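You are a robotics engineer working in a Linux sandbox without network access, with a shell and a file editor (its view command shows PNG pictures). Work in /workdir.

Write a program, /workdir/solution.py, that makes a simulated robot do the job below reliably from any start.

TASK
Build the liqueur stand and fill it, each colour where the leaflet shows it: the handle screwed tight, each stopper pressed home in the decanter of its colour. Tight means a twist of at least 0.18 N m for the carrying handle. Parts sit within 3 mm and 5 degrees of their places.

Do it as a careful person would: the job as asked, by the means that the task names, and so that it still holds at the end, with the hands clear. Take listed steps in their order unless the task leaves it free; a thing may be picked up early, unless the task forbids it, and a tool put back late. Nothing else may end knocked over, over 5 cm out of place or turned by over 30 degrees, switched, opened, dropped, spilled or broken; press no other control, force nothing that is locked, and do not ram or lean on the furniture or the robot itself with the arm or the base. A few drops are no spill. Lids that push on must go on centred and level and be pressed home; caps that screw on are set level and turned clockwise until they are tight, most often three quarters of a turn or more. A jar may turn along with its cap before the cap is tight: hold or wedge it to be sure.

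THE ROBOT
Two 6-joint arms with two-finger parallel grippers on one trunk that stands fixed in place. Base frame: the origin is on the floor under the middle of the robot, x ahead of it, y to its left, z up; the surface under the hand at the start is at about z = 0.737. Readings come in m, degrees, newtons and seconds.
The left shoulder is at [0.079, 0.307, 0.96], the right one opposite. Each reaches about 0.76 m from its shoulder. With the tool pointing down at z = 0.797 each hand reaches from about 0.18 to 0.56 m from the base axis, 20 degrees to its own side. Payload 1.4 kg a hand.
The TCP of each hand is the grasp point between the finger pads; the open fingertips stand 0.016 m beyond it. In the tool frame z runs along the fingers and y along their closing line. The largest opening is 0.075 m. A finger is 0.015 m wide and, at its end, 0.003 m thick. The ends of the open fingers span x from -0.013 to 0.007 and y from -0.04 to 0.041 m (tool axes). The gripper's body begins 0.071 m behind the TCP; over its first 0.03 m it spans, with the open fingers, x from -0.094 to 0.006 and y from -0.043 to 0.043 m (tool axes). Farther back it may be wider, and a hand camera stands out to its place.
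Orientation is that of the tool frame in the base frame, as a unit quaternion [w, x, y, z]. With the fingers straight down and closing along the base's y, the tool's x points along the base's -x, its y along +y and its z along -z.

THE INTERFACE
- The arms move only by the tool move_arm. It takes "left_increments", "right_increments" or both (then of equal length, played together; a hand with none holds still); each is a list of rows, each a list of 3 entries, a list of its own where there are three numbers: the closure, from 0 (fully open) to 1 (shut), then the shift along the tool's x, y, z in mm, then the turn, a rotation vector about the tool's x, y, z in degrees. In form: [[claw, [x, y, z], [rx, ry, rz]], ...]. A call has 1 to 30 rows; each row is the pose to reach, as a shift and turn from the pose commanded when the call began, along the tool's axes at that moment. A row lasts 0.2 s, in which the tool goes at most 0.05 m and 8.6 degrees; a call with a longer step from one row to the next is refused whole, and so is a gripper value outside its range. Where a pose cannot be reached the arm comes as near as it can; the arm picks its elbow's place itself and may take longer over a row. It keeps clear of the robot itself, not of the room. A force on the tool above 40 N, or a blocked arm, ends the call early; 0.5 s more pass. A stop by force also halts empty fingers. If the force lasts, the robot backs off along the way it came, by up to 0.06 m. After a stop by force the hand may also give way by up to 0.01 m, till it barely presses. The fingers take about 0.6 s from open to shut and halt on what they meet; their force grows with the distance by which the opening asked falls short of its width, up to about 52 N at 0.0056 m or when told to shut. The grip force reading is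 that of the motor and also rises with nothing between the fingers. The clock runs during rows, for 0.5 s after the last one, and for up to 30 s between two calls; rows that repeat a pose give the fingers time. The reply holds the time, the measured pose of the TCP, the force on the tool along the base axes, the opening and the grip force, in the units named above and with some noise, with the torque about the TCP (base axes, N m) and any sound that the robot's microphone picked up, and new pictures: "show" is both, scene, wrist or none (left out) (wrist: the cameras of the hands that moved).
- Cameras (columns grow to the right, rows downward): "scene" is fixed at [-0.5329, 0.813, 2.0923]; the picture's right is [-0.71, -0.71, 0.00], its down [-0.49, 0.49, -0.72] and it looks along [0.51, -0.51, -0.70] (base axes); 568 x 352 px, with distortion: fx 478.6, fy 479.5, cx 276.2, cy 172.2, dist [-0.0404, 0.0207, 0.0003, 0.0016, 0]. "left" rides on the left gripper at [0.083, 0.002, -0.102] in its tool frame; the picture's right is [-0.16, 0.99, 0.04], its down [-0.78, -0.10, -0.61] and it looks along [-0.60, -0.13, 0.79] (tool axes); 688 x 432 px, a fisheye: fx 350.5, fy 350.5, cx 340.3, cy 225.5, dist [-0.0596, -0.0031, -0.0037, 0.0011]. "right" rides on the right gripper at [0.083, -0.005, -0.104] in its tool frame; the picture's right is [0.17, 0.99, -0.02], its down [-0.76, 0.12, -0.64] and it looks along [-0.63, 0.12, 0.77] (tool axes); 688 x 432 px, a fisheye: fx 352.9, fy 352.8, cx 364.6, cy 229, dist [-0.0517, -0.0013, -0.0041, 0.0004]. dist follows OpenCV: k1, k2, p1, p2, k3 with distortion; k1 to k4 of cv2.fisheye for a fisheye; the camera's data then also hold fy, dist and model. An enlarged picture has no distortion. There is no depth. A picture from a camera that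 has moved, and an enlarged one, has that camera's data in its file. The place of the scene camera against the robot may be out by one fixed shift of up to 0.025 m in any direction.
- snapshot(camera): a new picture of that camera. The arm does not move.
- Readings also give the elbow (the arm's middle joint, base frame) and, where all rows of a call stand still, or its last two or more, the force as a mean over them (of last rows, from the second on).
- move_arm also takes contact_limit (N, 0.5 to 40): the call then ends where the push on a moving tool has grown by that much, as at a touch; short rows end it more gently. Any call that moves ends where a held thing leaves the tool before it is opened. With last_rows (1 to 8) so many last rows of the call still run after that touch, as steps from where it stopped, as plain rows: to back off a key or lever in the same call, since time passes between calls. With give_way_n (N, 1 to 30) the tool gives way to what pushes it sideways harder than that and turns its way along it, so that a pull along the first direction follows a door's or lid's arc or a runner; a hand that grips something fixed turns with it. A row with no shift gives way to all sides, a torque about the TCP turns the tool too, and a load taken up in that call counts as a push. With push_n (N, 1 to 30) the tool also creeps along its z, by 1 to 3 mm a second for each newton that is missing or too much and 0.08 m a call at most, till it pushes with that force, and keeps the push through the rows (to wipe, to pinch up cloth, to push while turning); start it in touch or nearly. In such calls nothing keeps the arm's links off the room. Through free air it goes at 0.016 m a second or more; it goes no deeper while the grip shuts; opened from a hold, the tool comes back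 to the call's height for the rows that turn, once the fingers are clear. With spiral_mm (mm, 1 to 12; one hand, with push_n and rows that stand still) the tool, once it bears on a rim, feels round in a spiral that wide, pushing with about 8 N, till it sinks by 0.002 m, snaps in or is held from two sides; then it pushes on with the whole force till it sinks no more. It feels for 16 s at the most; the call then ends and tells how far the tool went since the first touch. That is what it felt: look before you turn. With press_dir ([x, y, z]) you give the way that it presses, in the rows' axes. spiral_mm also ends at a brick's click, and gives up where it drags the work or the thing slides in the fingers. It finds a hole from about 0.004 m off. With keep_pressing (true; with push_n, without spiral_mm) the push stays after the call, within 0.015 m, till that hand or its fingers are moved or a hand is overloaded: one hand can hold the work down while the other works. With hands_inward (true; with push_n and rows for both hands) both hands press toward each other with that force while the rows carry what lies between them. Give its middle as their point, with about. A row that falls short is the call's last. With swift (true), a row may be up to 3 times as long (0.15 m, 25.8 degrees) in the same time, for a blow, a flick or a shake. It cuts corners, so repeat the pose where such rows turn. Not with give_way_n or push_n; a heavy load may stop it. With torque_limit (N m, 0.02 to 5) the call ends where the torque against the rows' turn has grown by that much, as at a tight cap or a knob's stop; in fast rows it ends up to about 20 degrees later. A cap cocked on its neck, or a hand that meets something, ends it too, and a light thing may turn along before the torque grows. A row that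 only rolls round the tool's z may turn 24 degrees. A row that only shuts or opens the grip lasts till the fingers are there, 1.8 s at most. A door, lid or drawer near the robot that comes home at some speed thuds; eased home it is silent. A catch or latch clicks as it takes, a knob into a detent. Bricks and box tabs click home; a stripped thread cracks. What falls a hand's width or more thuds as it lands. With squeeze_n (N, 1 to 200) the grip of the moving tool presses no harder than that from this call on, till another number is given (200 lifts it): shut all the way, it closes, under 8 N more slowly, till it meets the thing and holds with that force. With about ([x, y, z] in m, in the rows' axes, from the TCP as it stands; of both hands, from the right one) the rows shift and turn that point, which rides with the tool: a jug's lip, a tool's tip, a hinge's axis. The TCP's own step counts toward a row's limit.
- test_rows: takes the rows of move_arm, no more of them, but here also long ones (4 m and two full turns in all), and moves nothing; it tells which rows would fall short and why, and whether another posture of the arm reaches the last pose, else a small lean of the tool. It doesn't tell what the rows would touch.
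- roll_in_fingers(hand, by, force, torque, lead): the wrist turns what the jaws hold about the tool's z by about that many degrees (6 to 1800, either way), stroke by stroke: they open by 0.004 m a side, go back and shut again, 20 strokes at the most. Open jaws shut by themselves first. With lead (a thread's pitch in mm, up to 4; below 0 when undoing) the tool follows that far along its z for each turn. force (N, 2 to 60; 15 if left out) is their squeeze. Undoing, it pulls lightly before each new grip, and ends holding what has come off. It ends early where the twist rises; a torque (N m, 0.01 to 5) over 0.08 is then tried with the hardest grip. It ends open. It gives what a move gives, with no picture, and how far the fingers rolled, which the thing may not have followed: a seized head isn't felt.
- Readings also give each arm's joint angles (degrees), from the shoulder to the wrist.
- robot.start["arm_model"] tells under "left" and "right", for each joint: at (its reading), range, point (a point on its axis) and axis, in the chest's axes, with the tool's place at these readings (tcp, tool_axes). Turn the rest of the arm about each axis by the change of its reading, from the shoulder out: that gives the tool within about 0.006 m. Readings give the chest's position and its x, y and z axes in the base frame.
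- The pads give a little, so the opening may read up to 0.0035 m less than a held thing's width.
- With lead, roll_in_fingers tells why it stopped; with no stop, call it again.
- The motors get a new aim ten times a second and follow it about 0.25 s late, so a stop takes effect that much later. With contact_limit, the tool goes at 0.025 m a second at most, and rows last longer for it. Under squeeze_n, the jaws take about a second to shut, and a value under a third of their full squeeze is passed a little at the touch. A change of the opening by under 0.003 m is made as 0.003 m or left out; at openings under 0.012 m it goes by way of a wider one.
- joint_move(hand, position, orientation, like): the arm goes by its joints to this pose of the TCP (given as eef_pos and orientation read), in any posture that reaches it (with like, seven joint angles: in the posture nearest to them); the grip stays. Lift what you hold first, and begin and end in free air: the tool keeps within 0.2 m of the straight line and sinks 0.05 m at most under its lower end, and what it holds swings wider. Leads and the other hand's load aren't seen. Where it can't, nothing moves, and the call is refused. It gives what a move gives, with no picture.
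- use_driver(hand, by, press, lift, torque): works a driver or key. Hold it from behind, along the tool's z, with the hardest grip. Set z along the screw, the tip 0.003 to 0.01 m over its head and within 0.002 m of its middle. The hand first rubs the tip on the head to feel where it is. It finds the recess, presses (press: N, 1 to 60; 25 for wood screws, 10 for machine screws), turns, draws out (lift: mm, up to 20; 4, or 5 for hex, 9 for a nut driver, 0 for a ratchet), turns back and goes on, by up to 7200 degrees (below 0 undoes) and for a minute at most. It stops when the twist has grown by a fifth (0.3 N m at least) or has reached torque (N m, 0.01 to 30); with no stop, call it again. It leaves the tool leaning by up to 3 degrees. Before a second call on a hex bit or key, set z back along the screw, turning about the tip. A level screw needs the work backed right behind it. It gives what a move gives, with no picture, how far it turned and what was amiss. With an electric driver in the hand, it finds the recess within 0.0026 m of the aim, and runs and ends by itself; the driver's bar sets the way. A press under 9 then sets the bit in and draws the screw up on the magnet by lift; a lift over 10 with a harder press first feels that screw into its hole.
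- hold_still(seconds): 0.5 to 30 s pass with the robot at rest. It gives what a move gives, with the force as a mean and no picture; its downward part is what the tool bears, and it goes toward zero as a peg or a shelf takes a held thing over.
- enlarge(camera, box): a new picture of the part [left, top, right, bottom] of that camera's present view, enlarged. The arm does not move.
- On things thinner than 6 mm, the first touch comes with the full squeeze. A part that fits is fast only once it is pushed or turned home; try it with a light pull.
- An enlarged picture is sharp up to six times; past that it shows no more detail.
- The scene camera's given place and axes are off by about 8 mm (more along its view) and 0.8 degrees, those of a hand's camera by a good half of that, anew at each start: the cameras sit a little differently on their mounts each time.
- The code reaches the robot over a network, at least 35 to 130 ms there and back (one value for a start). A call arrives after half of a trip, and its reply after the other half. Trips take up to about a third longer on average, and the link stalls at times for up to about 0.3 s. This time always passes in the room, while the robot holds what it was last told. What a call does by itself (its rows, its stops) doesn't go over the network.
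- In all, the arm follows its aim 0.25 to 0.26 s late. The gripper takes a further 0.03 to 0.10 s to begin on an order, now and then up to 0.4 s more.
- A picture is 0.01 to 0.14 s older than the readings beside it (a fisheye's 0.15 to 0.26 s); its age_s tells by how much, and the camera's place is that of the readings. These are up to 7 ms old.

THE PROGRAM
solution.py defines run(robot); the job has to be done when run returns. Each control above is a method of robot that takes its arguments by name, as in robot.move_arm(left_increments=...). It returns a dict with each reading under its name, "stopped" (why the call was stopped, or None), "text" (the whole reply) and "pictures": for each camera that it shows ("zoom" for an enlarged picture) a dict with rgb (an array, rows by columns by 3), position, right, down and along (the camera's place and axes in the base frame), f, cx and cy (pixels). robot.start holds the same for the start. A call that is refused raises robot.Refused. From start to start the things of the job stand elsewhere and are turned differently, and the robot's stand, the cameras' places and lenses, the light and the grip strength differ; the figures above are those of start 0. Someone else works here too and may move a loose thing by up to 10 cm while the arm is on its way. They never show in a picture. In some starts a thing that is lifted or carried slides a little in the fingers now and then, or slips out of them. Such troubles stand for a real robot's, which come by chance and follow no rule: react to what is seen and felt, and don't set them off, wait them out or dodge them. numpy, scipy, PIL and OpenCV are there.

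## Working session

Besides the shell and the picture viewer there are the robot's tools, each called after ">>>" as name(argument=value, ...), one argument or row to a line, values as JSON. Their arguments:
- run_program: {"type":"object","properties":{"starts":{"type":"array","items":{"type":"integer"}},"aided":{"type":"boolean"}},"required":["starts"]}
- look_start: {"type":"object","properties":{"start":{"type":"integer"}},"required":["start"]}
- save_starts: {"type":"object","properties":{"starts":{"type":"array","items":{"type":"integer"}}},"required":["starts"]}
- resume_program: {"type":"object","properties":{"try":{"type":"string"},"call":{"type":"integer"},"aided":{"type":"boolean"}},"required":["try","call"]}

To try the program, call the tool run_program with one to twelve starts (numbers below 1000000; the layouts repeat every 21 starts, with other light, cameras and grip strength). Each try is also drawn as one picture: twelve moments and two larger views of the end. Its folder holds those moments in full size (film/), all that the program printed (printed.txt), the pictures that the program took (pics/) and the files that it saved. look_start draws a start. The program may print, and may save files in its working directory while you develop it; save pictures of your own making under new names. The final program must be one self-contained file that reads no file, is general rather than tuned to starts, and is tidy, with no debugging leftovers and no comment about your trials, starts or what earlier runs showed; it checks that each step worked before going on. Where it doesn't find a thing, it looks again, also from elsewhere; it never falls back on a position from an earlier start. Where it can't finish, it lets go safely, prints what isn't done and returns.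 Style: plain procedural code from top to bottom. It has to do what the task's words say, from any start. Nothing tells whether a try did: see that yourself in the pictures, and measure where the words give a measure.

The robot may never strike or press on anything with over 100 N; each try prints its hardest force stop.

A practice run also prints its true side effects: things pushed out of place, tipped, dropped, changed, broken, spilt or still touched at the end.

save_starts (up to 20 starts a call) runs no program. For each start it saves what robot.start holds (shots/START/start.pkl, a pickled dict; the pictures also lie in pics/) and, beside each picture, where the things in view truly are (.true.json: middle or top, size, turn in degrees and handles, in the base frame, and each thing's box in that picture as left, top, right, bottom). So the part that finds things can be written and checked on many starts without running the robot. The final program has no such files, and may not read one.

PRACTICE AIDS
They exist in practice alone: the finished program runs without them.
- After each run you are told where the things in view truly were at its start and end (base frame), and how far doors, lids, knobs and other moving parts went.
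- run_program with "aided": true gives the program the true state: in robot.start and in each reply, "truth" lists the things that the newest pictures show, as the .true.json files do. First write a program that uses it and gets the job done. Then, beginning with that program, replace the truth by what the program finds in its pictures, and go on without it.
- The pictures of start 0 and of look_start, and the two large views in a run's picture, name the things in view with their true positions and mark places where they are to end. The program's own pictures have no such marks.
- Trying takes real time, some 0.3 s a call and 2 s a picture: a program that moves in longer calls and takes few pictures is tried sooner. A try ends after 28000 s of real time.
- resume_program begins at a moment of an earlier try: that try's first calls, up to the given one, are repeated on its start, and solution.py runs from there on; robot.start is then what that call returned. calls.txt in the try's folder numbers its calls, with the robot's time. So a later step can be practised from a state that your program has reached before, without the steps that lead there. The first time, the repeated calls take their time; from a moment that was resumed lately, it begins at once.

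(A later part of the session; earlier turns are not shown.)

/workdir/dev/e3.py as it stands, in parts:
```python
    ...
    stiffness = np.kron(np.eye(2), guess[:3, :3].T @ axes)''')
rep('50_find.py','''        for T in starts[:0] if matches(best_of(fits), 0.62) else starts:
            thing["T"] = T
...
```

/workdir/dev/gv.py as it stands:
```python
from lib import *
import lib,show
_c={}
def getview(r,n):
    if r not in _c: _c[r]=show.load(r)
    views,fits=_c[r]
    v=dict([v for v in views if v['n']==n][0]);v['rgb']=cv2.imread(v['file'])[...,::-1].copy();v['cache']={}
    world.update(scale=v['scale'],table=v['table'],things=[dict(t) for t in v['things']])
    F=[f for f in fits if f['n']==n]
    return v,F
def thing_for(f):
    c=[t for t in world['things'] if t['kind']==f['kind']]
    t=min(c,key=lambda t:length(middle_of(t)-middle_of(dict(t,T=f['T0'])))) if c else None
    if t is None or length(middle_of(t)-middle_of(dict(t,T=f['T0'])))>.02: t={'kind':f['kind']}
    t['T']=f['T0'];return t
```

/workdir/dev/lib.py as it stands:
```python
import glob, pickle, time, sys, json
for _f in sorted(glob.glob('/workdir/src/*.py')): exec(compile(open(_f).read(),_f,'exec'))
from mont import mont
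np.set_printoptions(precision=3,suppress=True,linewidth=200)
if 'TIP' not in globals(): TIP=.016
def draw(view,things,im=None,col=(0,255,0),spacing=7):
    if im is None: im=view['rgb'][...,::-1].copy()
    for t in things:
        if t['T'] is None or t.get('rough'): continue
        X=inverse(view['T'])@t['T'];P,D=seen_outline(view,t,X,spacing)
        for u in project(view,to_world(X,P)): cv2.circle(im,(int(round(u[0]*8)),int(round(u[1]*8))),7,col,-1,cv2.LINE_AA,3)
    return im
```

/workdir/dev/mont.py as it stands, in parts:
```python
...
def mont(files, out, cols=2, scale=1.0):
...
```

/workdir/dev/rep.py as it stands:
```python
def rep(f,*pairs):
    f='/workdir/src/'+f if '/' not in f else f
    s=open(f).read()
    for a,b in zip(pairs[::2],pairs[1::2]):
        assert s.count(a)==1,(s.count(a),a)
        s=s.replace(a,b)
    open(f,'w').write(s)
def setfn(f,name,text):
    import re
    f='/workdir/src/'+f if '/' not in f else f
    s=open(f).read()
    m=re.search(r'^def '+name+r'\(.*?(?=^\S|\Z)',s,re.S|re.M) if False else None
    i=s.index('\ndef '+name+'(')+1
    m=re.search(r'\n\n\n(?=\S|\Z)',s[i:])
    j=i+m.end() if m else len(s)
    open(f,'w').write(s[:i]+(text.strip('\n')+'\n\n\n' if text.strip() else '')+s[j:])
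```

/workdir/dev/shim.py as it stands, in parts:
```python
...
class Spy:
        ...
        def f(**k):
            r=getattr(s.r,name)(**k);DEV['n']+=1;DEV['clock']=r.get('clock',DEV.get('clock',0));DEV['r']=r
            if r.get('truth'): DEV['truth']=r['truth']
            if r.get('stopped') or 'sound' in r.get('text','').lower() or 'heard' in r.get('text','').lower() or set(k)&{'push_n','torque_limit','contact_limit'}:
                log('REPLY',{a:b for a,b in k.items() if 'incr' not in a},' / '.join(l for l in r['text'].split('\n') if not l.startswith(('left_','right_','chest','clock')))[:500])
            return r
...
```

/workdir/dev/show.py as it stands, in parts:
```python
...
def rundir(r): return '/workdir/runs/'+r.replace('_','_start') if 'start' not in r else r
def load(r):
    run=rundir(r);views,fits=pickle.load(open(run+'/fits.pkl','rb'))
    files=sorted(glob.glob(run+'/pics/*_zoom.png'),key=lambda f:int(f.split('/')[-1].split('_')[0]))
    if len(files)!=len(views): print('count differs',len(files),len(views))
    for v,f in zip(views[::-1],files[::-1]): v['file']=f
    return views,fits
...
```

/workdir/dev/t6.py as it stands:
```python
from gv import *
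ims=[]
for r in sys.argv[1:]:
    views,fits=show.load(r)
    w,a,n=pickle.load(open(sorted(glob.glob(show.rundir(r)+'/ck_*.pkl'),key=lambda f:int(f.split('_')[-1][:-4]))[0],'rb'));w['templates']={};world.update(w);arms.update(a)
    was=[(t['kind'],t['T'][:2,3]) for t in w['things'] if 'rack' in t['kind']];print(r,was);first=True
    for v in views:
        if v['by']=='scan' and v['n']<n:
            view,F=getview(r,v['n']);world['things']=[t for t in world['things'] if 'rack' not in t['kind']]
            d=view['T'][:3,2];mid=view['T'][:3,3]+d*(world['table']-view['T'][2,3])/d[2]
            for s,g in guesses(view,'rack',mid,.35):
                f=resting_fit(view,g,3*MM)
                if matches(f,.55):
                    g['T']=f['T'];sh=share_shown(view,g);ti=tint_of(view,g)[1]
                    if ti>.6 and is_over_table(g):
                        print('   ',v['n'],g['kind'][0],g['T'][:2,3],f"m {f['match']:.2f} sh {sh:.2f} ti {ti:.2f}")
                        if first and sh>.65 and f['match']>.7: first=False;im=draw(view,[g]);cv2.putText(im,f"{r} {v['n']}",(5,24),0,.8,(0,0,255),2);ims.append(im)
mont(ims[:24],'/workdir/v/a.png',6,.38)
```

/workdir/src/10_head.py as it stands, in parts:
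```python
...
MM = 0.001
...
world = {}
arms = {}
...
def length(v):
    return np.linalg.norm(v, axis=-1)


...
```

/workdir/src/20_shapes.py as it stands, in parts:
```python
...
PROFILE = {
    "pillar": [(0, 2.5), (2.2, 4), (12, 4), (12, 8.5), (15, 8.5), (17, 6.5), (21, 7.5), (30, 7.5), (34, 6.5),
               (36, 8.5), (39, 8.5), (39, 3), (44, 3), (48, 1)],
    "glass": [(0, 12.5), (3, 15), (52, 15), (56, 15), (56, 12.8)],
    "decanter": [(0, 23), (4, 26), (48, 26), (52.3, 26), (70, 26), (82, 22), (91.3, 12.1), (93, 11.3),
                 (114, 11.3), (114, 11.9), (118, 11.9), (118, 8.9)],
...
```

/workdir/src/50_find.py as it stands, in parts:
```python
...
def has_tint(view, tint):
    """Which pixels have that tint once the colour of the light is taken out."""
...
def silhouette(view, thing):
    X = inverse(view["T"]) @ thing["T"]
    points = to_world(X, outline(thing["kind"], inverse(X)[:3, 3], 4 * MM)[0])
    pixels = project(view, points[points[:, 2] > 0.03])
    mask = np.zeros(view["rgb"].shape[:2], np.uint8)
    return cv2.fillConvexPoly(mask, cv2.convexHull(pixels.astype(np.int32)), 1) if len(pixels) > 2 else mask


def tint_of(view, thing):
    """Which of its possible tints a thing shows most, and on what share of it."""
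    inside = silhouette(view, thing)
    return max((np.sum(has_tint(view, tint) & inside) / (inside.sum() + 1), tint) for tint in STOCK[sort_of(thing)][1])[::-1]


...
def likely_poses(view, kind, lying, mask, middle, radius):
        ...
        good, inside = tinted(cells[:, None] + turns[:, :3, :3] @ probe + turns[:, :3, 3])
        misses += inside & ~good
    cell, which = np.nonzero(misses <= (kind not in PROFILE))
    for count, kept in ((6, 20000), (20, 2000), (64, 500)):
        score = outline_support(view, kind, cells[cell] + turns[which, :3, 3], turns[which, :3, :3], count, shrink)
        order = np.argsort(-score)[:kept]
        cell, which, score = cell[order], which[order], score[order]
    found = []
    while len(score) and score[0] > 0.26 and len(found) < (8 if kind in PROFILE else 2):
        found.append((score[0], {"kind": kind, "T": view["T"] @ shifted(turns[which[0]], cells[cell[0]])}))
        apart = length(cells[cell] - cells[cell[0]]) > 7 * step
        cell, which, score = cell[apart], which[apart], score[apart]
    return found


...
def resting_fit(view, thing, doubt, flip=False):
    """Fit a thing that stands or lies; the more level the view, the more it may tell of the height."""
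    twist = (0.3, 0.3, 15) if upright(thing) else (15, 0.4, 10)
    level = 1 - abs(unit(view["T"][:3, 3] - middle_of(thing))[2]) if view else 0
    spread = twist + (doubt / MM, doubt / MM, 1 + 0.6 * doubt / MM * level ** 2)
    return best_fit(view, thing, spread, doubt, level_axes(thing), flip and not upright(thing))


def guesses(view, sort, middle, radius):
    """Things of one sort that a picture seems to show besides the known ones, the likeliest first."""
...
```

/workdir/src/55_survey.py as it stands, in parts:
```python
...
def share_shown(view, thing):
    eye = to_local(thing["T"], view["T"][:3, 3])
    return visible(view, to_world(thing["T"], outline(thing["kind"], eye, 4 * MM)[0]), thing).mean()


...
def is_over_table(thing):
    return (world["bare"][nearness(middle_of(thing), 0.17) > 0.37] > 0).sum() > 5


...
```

View /workdir/v/a.png

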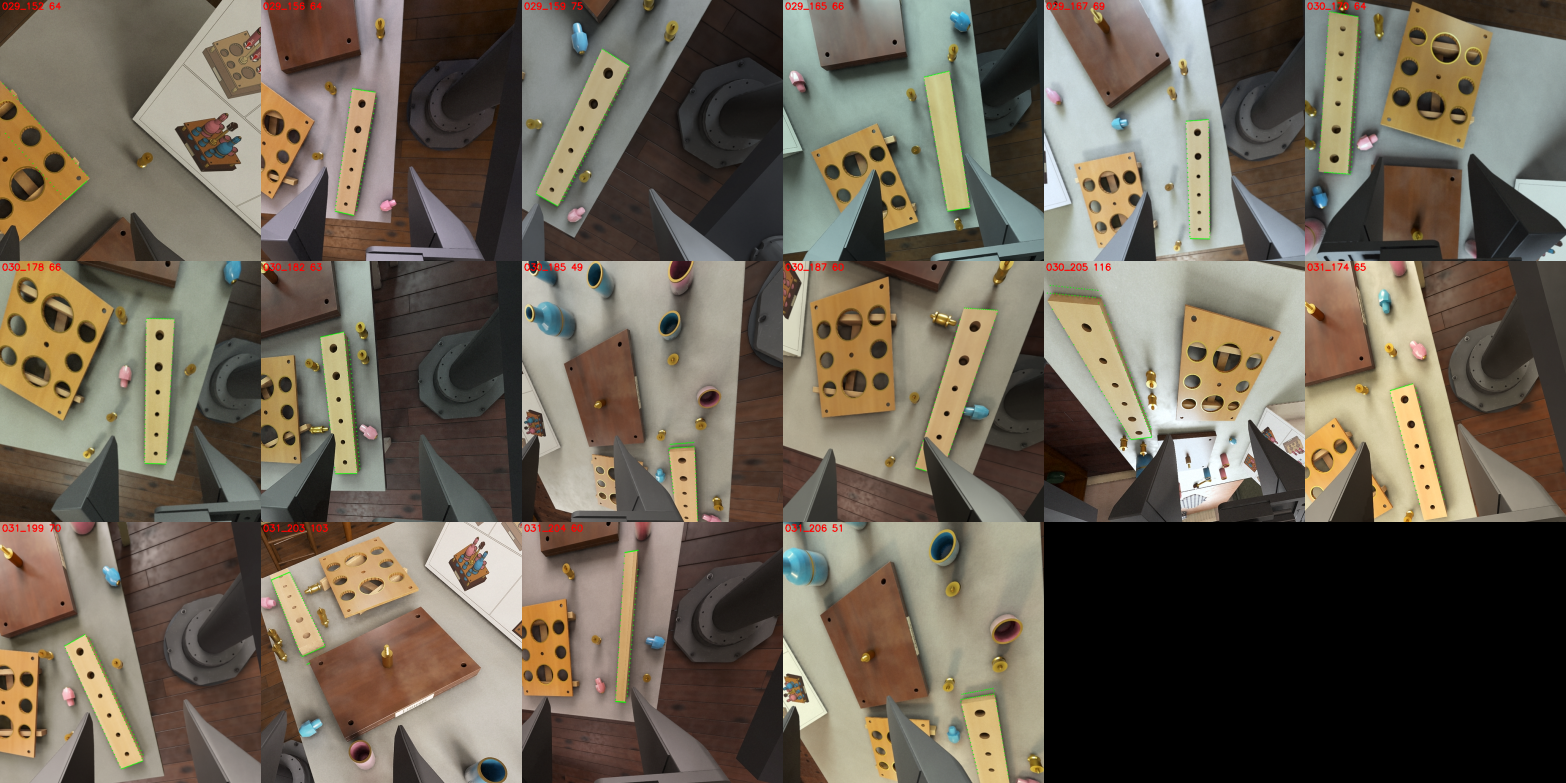

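```bash
cd /workdir/dev; python3 - <<'E'
from rep import *
rep('50_find.py','(8 if kind in PROFILE else 2)','(2 if kind in ("leaflet", "plate") else 8)')
rep('/workdir/dev/t6.py',"""                    if ti>.6 and is_over_table(g):""","""                    ins=silhouette(view,g);ring=cv2.dilate(ins,np.ones((17,17),np.uint8))-cv2.dilate(ins,np.ones((5,5),np.uint8));ri=(has_tint(view,'wood')&ring).sum()/(ring.sum()+1)
                    if ti>.6 and is_over_table(g) and sh>.5 and not any(length(g['T'][:2,3]-p)<.004 for p in seen):
                        seen.append(g['T'][:2,3])""","""ti {ti:.2f}")""","""ti {ti:.2f} ring {ri:.2f} #{i}")""","for s,g in guesses(view,'rack',mid,.35):","seen=[]\n            for i,(s,g) in enumerate(guesses(view,'rack',mid,.35)):","sh>.65 and f['match']>.7","sh>.6 and ri<.2")
E
OMP_NUM_THREADS=1 python3 t6.py $(cd ../runs; ls -d 029_* 030_* 031_* | sed s/start//) 2>&1 | cut -c1-100
```

```text
029_152 []
    64 r [0.599 0.433] m 0.71 sh 0.66 ti 0.92 ring 0.40 #0
    64 r [0.485 0.328] m 0.69 sh 0.52 ti 0.88 ring 0.35 #5
    76 r [0.377 0.358] m 0.98 sh 1.00 ti 0.99 ring 0.00 #0
    76 r [0.374 0.424] m 0.56 sh 1.00 ti 0.89 ring 0.19 #2
    76 r [0.38  0.288] m 0.66 sh 0.67 ti 0.86 ring 0.07 #8
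    81 r [ 0.296 -0.299] m 0.61 sh 0.79 ti 0.72 ring 0.33 #2
    101 r [0.378 0.357] m 0.86 sh 0.52 ti 0.97 ring 0.04 #1
029_153 [('rack', array([0.402, 0.254]))]
    66 r [0.404 0.253] m 0.59 sh 0.79 ti 0.96 ring 0.00 #0
    87 t [0.526 0.279] m 0.62 sh 0.64 ti 0.73 ring 0.27 #1
    94 r [0.404 0.262] m 0.69 sh 0.68 ti 0.71 ring 0.00 #0
029_156 [('rack', array([0.428, 0.244]))]
    64 r [0.428 0.244] m 0.73 sh 1.00 ti 0.96 ring 0.00 #0
    96 r [0.427 0.249] m 0.63 sh 0.70 ti 0.86 ring 0.00 #0
    96 r [0.427 0.245] m 0.93 sh 0.69 ti 0.87 ring 0.00 #1
    96 r [0.435 0.289] m 0.64 sh 0.79 ti 0.80 ring 0.18 #2
    102 r [ 0.288 -0.464] m 0.57 sh 0.73 ti 0.87 ring 0.44 #6
    109 r [0.429 0.246] m 0.85 sh 0.82 ti 0.97 ring 0.00 #0
    109 r [0.42  0.201] m 0.63 sh 0.72 ti 0.96 ring 0.08 #3
029_159 [('rack', array([0.42 , 0.328]))]
    67 r [0.421 0.327] m 0.87 sh 0.59 ti 0.88 ring 0.00 #0
    67 r [0.42  0.367] m 0.69 sh 0.59 ti 0.87 ring 0.07 #4
    67 r [0.422 0.289] m 0.56 sh 0.68 ti 0.86 ring 0.11 #8
    75 r [0.421 0.327] m 0.94 sh 1.00 ti 0.96 ring 0.00 #0
029_162 [('tipped rack', array([0.422, 0.203]))]
    64 t [0.421 0.203] m 0.67 sh 1.00 ti 0.90 ring 0.01 #0
029_165 []
    66 r [0.316 0.239] m 0.98 sh 1.00 ti 0.99 ring 0.00 #0
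    66 r [0.311 0.338] m 0.57 sh 0.71 ti 0.87 ring 0.21 #2
    66 r [0.314 0.287] m 0.65 sh 1.00 ti 0.88 ring 0.17 #3
    89 r [0.316 0.244] m 0.89 sh 0.95 ti 0.97 ring 0.11 #0
    112 r [0.316 0.239] m 0.92 sh 1.00 ti 0.80 ring 0.00 #0
    120 r [0.315 0.24 ] m 0.95 sh 1.00 ti 0.99 ring 0.03 #0
    120 r [0.311 0.323] m 0.64 sh 0.75 ti 0.76 ring 0.10 #2
029_167 [('rack', array([0.372, 0.25 ]))]
    69 r [0.372 0.249] m 0.94 sh 1.00 ti 0.95 ring 0.00 #0
    69 r [0.379 0.294] m 0.61 sh 0.75 ti 0.85 ring 0.17 #2
    69 r [0.386 0.337] m 0.55 sh 0.66 ti 0.82 ring 0.15 #3
    79 r [ 0.505 -0.599] m 0.81 sh 0.58 ti 0.68 ring 0.21 #0
    79 r [ 0.492 -0.6  ] m 0.84 sh 0.54 ti 0.68 ring 0.19 #1
    79 r [ 0.464 -0.601] m 0.75 sh 0.53 ti 0.68 ring 0.23 #8
029_184 [('rack', array([0.406, 0.206]))]
    92 r [0.408 0.179] m 0.55 sh 0.72 ti 0.89 ring 0.24 #5
    92 r [0.406 0.204] m 0.60 sh 0.78 ti 0.89 ring 0.03 #9
    107 r [0.405 0.198] m 0.65 sh 0.95 ti 0.90 ring 0.22 #0
030_170 [('rack', array([0.392, 0.058]))]
    64 r [0.391 0.058] m 0.88 sh 1.00 ti 0.98 ring 0.02 #0
    64 r [0.394 0.107] m 0.57 sh 0.84 ti 0.91 ring 0.11 #2
    64 r [0.393 0.096] m 0.61 sh 0.86 ti 0.92 ring 0.10 #3
    64 r [0.397 0.149] m 0.56 sh 0.76 ti 0.90 ring 0.13 #5
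    79 r [0.389 0.059] m 0.88 sh 0.89 ti 0.93 ring 0.03 #0
    79 r [0.278 0.074] m 0.58 sh 1.00 ti 0.63 ring 0.22 #7
030_172 [('tipped rack', array([0.42 , 0.265]))]
    50 t [0.421 0.268] m 0.60 sh 1.00 ti 0.91 ring 0.07 #2
    70 t [0.422 0.265] m 0.63 sh 0.59 ti 0.93 ring 0.06 #0
    84 r [ 0.333 -0.113] m 0.71 sh 0.52 ti 0.91 ring 0.19 #3
    84 t [ 0.344 -0.088] m 0.56 sh 0.54 ti 0.96 ring 0.30 #4
030_178 [('rack', array([0.449, 0.176]))]
    66 r [0.449 0.176] m 0.97 sh 1.00 ti 0.99 ring 0.00 #0
    66 r [0.442 0.214] m 0.56 sh 1.00 ti 0.91 ring 0.17 #3
    66 r [0.434 0.261] m 0.58 sh 0.78 ti 0.89 ring 0.28 #4
    76 t [ 0.335 -0.475] m 0.67 sh 0.99 ti 0.86 ring 0.34 #0
    76 r [ 0.322 -0.471] m 0.57 sh 0.97 ti 0.76 ring 0.25 #7
030_182 [('rack', array([0.46 , 0.128]))]
    63 r [0.46  0.128] m 0.78 sh 0.94 ti 0.95 ring 0.01 #0
030_183 [('tipped rack', array([0.421, 0.203]))]
    64 t [0.422 0.203] m 0.69 sh 1.00 ti 0.89 ring 0.00 #0
    64 t [0.324 0.249] m 0.65 sh 0.89 ti 0.88 ring 0.27 #10
    76 r [ 0.322 -0.463] m 0.67 sh 1.00 ti 0.92 ring 0.48 #1
    76 t [ 0.334 -0.439] m 0.65 sh 1.00 ti 0.93 ring 0.47 #3
030_185 [('rack', array([0.512, 0.316]))]
    49 r [0.512 0.305] m 0.70 sh 0.67 ti 0.90 ring 0.00 #0
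    74 t [0.29  0.238] m 0.57 sh 0.83 ti 0.74 ring 0.64 #5
    79 r [0.512 0.316] m 0.80 sh 0.98 ti 0.69 ring 0.02 #0
030_187 [('rack', array([0.334, 0.181]))]
    60 r [0.334 0.18 ] m 0.96 sh 0.87 ti 0.87 ring 0.01 #0
    60 r [0.343 0.105] m 0.61 sh 0.84 ti 0.74 ring 0.07 #2
    60 r [0.511 0.113] m 0.62 sh 0.82 ti 0.79 ring 0.42 #3
030_205 [('rack', array([0.407, 0.204]))]
    55 r [0.41  0.188] m 0.64 sh 0.56 ti 0.85 ring 0.07 #0
    72 r [0.407 0.205] m 0.96 sh 0.60 ti 0.98 ring 0.01 #1
    93 r [0.406 0.217] m 0.59 sh 0.51 ti 0.85 ring 0.00 #0
    116 r [0.407 0.211] m 0.71 sh 0.99 ti 0.85 ring 0.01 #0
031_174 [('rack', array([0.403, 0.255]))]
    65 r [0.404 0.254] m 0.96 sh 0.78 ti 0.96 ring 0.01 #0
    65 r [0.406 0.294] m 0.68 sh 0.68 ti 0.93 ring 0.10 #2
    65 r [0.406 0.299] m 0.65 sh 0.67 ti 0.94 ring 0.10 #3
    106 r [0.588 0.477] m 0.55 sh 0.94 ti 0.86 ring 0.29 #5
    106 t [0.562 0.488] m 0.61 sh 0.77 ti 0.88 ring 0.55 #14
    113 r [0.403 0.262] m 0.74 sh 0.99 ti 0.73 ring 0.00 #0
    113 r [0.404 0.325] m 0.72 sh 0.63 ti 0.74 ring 0.00 #1
    113 r [0.402 0.273] m 0.66 sh 0.83 ti 0.71 ring 0.00 #2
031_193 []
031_199 [('rack', array([0.448, 0.175]))]
    70 r [0.448 0.175] m 0.86 sh 1.00 ti 0.96 ring 0.00 #0
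    70 r [0.459 0.12 ] m 0.57 sh 1.00 ti 0.78 ring 0.10 #2
    70 r [0.439 0.229] m 0.66 sh 0.83 ti 0.82 ring 0.09 #3
    70 r [0.431 0.271] m 0.61 sh 0.73 ti 0.79 ring 0.10 #4
031_203 [('rack', array([0.457, 0.125]))]
    103 r [0.454 0.102] m 0.77 sh 0.87 ti 0.88 ring 0.15 #0
    103 t [0.464 0.069] m 0.67 sh 0.84 ti 0.90 ring 0.59 #1
    103 r [0.453 0.084] m 0.66 sh 0.87 ti 0.88 ring 0.18 #2
031_204 [('tipped rack', array([0.418, 0.216]))]
    60 t [0.421 0.202] m 0.91 sh 1.00 ti 0.96 ring 0.00 #0
    60 t [0.422 0.149] m 0.60 sh 0.82 ti 0.76 ring 0.04 #2
    60 t [0.672 0.332] m 0.57 sh 0.62 ti 0.91 ring 0.42 #5
    91 t [0.42  0.205] m 0.57 sh 0.81 ti 0.79 ring 0.17 #0
    108 t [0.42  0.159] m 0.67 sh 0.68 ti 0.84 ring 0.02 #0
    108 t [0.419 0.204] m 0.69 sh 0.73 ti 0.99 ring 0.02 #1
    133 t [0.421 0.204] m 0.69 sh 1.00 ti 0.86 ring 0.07 #0
031_206 [('rack', array([0.513, 0.315]))]
    51 r [0.512 0.306] m 0.71 sh 0.73 ti 0.94 ring 0.00 #0
    69 r [0.513 0.315] m 0.98 sh 0.86 ti 0.98 ring 0.00 #0
    69 r [0.509 0.274] m 0.71 sh 0.75 ti 0.97 ring 0.07 #2
    69 r [0.504 0.225] m 0.66 sh 0.67 ti 0.96 ring 0.09 #8
    69 t [0.5   0.312] m 0.57 sh 0.72 ti 0.97 ring 0.46 #13
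    75 r [0.513 0.313] m 0.69 sh 0.60 ti 0.93 ring 0.05 #0
    75 t [0.502 0.314] m 0.68 sh 0.55 ti 0.97 ring 0.05 #8
031_208 []
    107 t [0.348 0.179] m 0.65 sh 0.69 ti 0.62 ring 0.33 #2
031_226 [('rack', array([0.408, 0.205]))]
    70 r [0.408 0.204] m 0.68 sh 1.00 ti 0.97 ring 0.00 #0
    70 r [0.656 0.154] m 0.62 sh 0.63 ti 0.95 ring 0.29 #3
    78 t [ 0.377 -0.432] m 0.60 sh 1.00 ti 0.90 ring 0.43 #1
```

```bash
cd /workdir/dev; cat > t7.py <<'E'
from gv import *
ims=[]
for r,n in [('031_208',60),('031_208',107),('031_193',68),('031_193',78),('029_153',66),('031_226',70)]:
    w,a,_=pickle.load(open(sorted(glob.glob(show.rundir(r)+'/ck_*.pkl'),key=lambda f:int(f.split('_')[-1][:-4]))[0],'rb'));w['templates']={};world.update(w);arms.update(a)
    view,F=getview(r,n)
    mid=np.array([.4,.2,world['table']])
    g=guesses(view,'rack',mid,.35)
    im=view['rgb'][...,::-1].copy();im[has_tint(view,'wood')>0,0]=255
    L=[]
    for s,t in g:
        f=resting_fit(view,t,3*MM)
        if f: t['T']=f['T'];L.append((f['match'],s,t))
    L.sort(key=lambda e:-e[0])
    for (m,s,t),col in zip(L,[(0,255,0),(0,0,255)]):
        print(r,n,t['kind'],round(s,2),t['T'][:3,3],round(m,2),tint_of(view,t),share_shown(view,t));draw(view,[t],im,col)
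        ins=silhouette(view,t)>0;print('   ',[np.percentile(c[ins],(20,50,80)) for c in view['cache']['hues']])
    ims.append(im)
mont(ims,'/workdir/v/a.png',3,.7)
E
python3 t7.py
```

```text
031_208 60 rack 0.43 [0.335 0.182 0.746] 0.97 ('wood', np.float64(0.555589215389276)) 0.847457627118644
    [array([35.175, 36.659, 38.149]), array([0.155, 0.205, 0.243]), array([130.926, 196.831, 199.569])]
031_208 60 rack 0.43 [0.334 0.187 0.745] 0.62 ('wood', np.float64(0.5637854458489922)) 0.847457627118644
    [array([35.247, 36.723, 38.26 ]), array([0.154, 0.206, 0.244]), array([126.986, 196.749, 199.471])]
031_208 107 rack 0.56 [0.334 0.182 0.743] 0.97 ('wood', np.float64(0.5976461634638907)) 0.7402597402597403
    [array([33.98 , 35.583, 36.482]), array([0.169, 0.216, 0.252]), array([174.934, 178.76 , 181.13 ])]
031_208 107 rack 0.55 [0.334 0.182 0.743] 0.97 ('wood', np.float64(0.5976461634638907)) 0.7402597402597403
    [array([33.98 , 35.583, 36.482]), array([0.169, 0.216, 0.252]), array([174.934, 178.76 , 181.13 ])]
031_193 68 rack 0.44 [0.654 0.314 0.745] 0.49 ('wood', np.float64(0.7044667274384685)) 0.7702702702702703
    [array([25.723, 29.487, 31.171]), array([0.128, 0.544, 0.596]), array([ 64.674, 122.742, 191.469])]
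031_193 68 rack 0.44 [0.654 0.315 0.746] 0.46 ('wood', np.float64(0.7125851885506588)) 0.7702702702702703
    [array([25.723, 29.493, 31.073]), array([0.131, 0.55 , 0.596]), array([ 65.51 , 126.751, 191.601])]
029_153 66 rack 0.81 [0.403 0.253 0.738] 0.62 ('wood', np.float64(0.9611047894900175)) 0.7947019867549668
    [array([39.548, 40.256, 40.813]), array([0.285, 0.304, 0.326]), array([210.519, 214.915, 217.161])]
029_153 66 rack 0.8 [0.403 0.254 0.738] 0.59 ('wood', np.float64(0.9598698481561823)) 0.7947019867549668
    [array([39.549, 40.256, 40.813]), array([0.284, 0.304, 0.326]), array([210.407, 214.91 , 217.16 ])]
031_226 70 rack 0.78 [0.408 0.204 0.739] 0.68 ('wood', np.float64(0.9662095791913874)) 1.0
    [array([40.514, 41.696, 42.945]), array([0.305, 0.322, 0.344]), array([175.793, 182.898, 186.891])]
031_226 70 rack 0.73 [0.408 0.204 0.739] 0.68 ('wood', np.float64(0.9661349886068987)) 1.0
    [array([40.513, 41.696, 42.945]), array([0.305, 0.322, 0.344]), array([175.788, 182.897, 186.891])]
```

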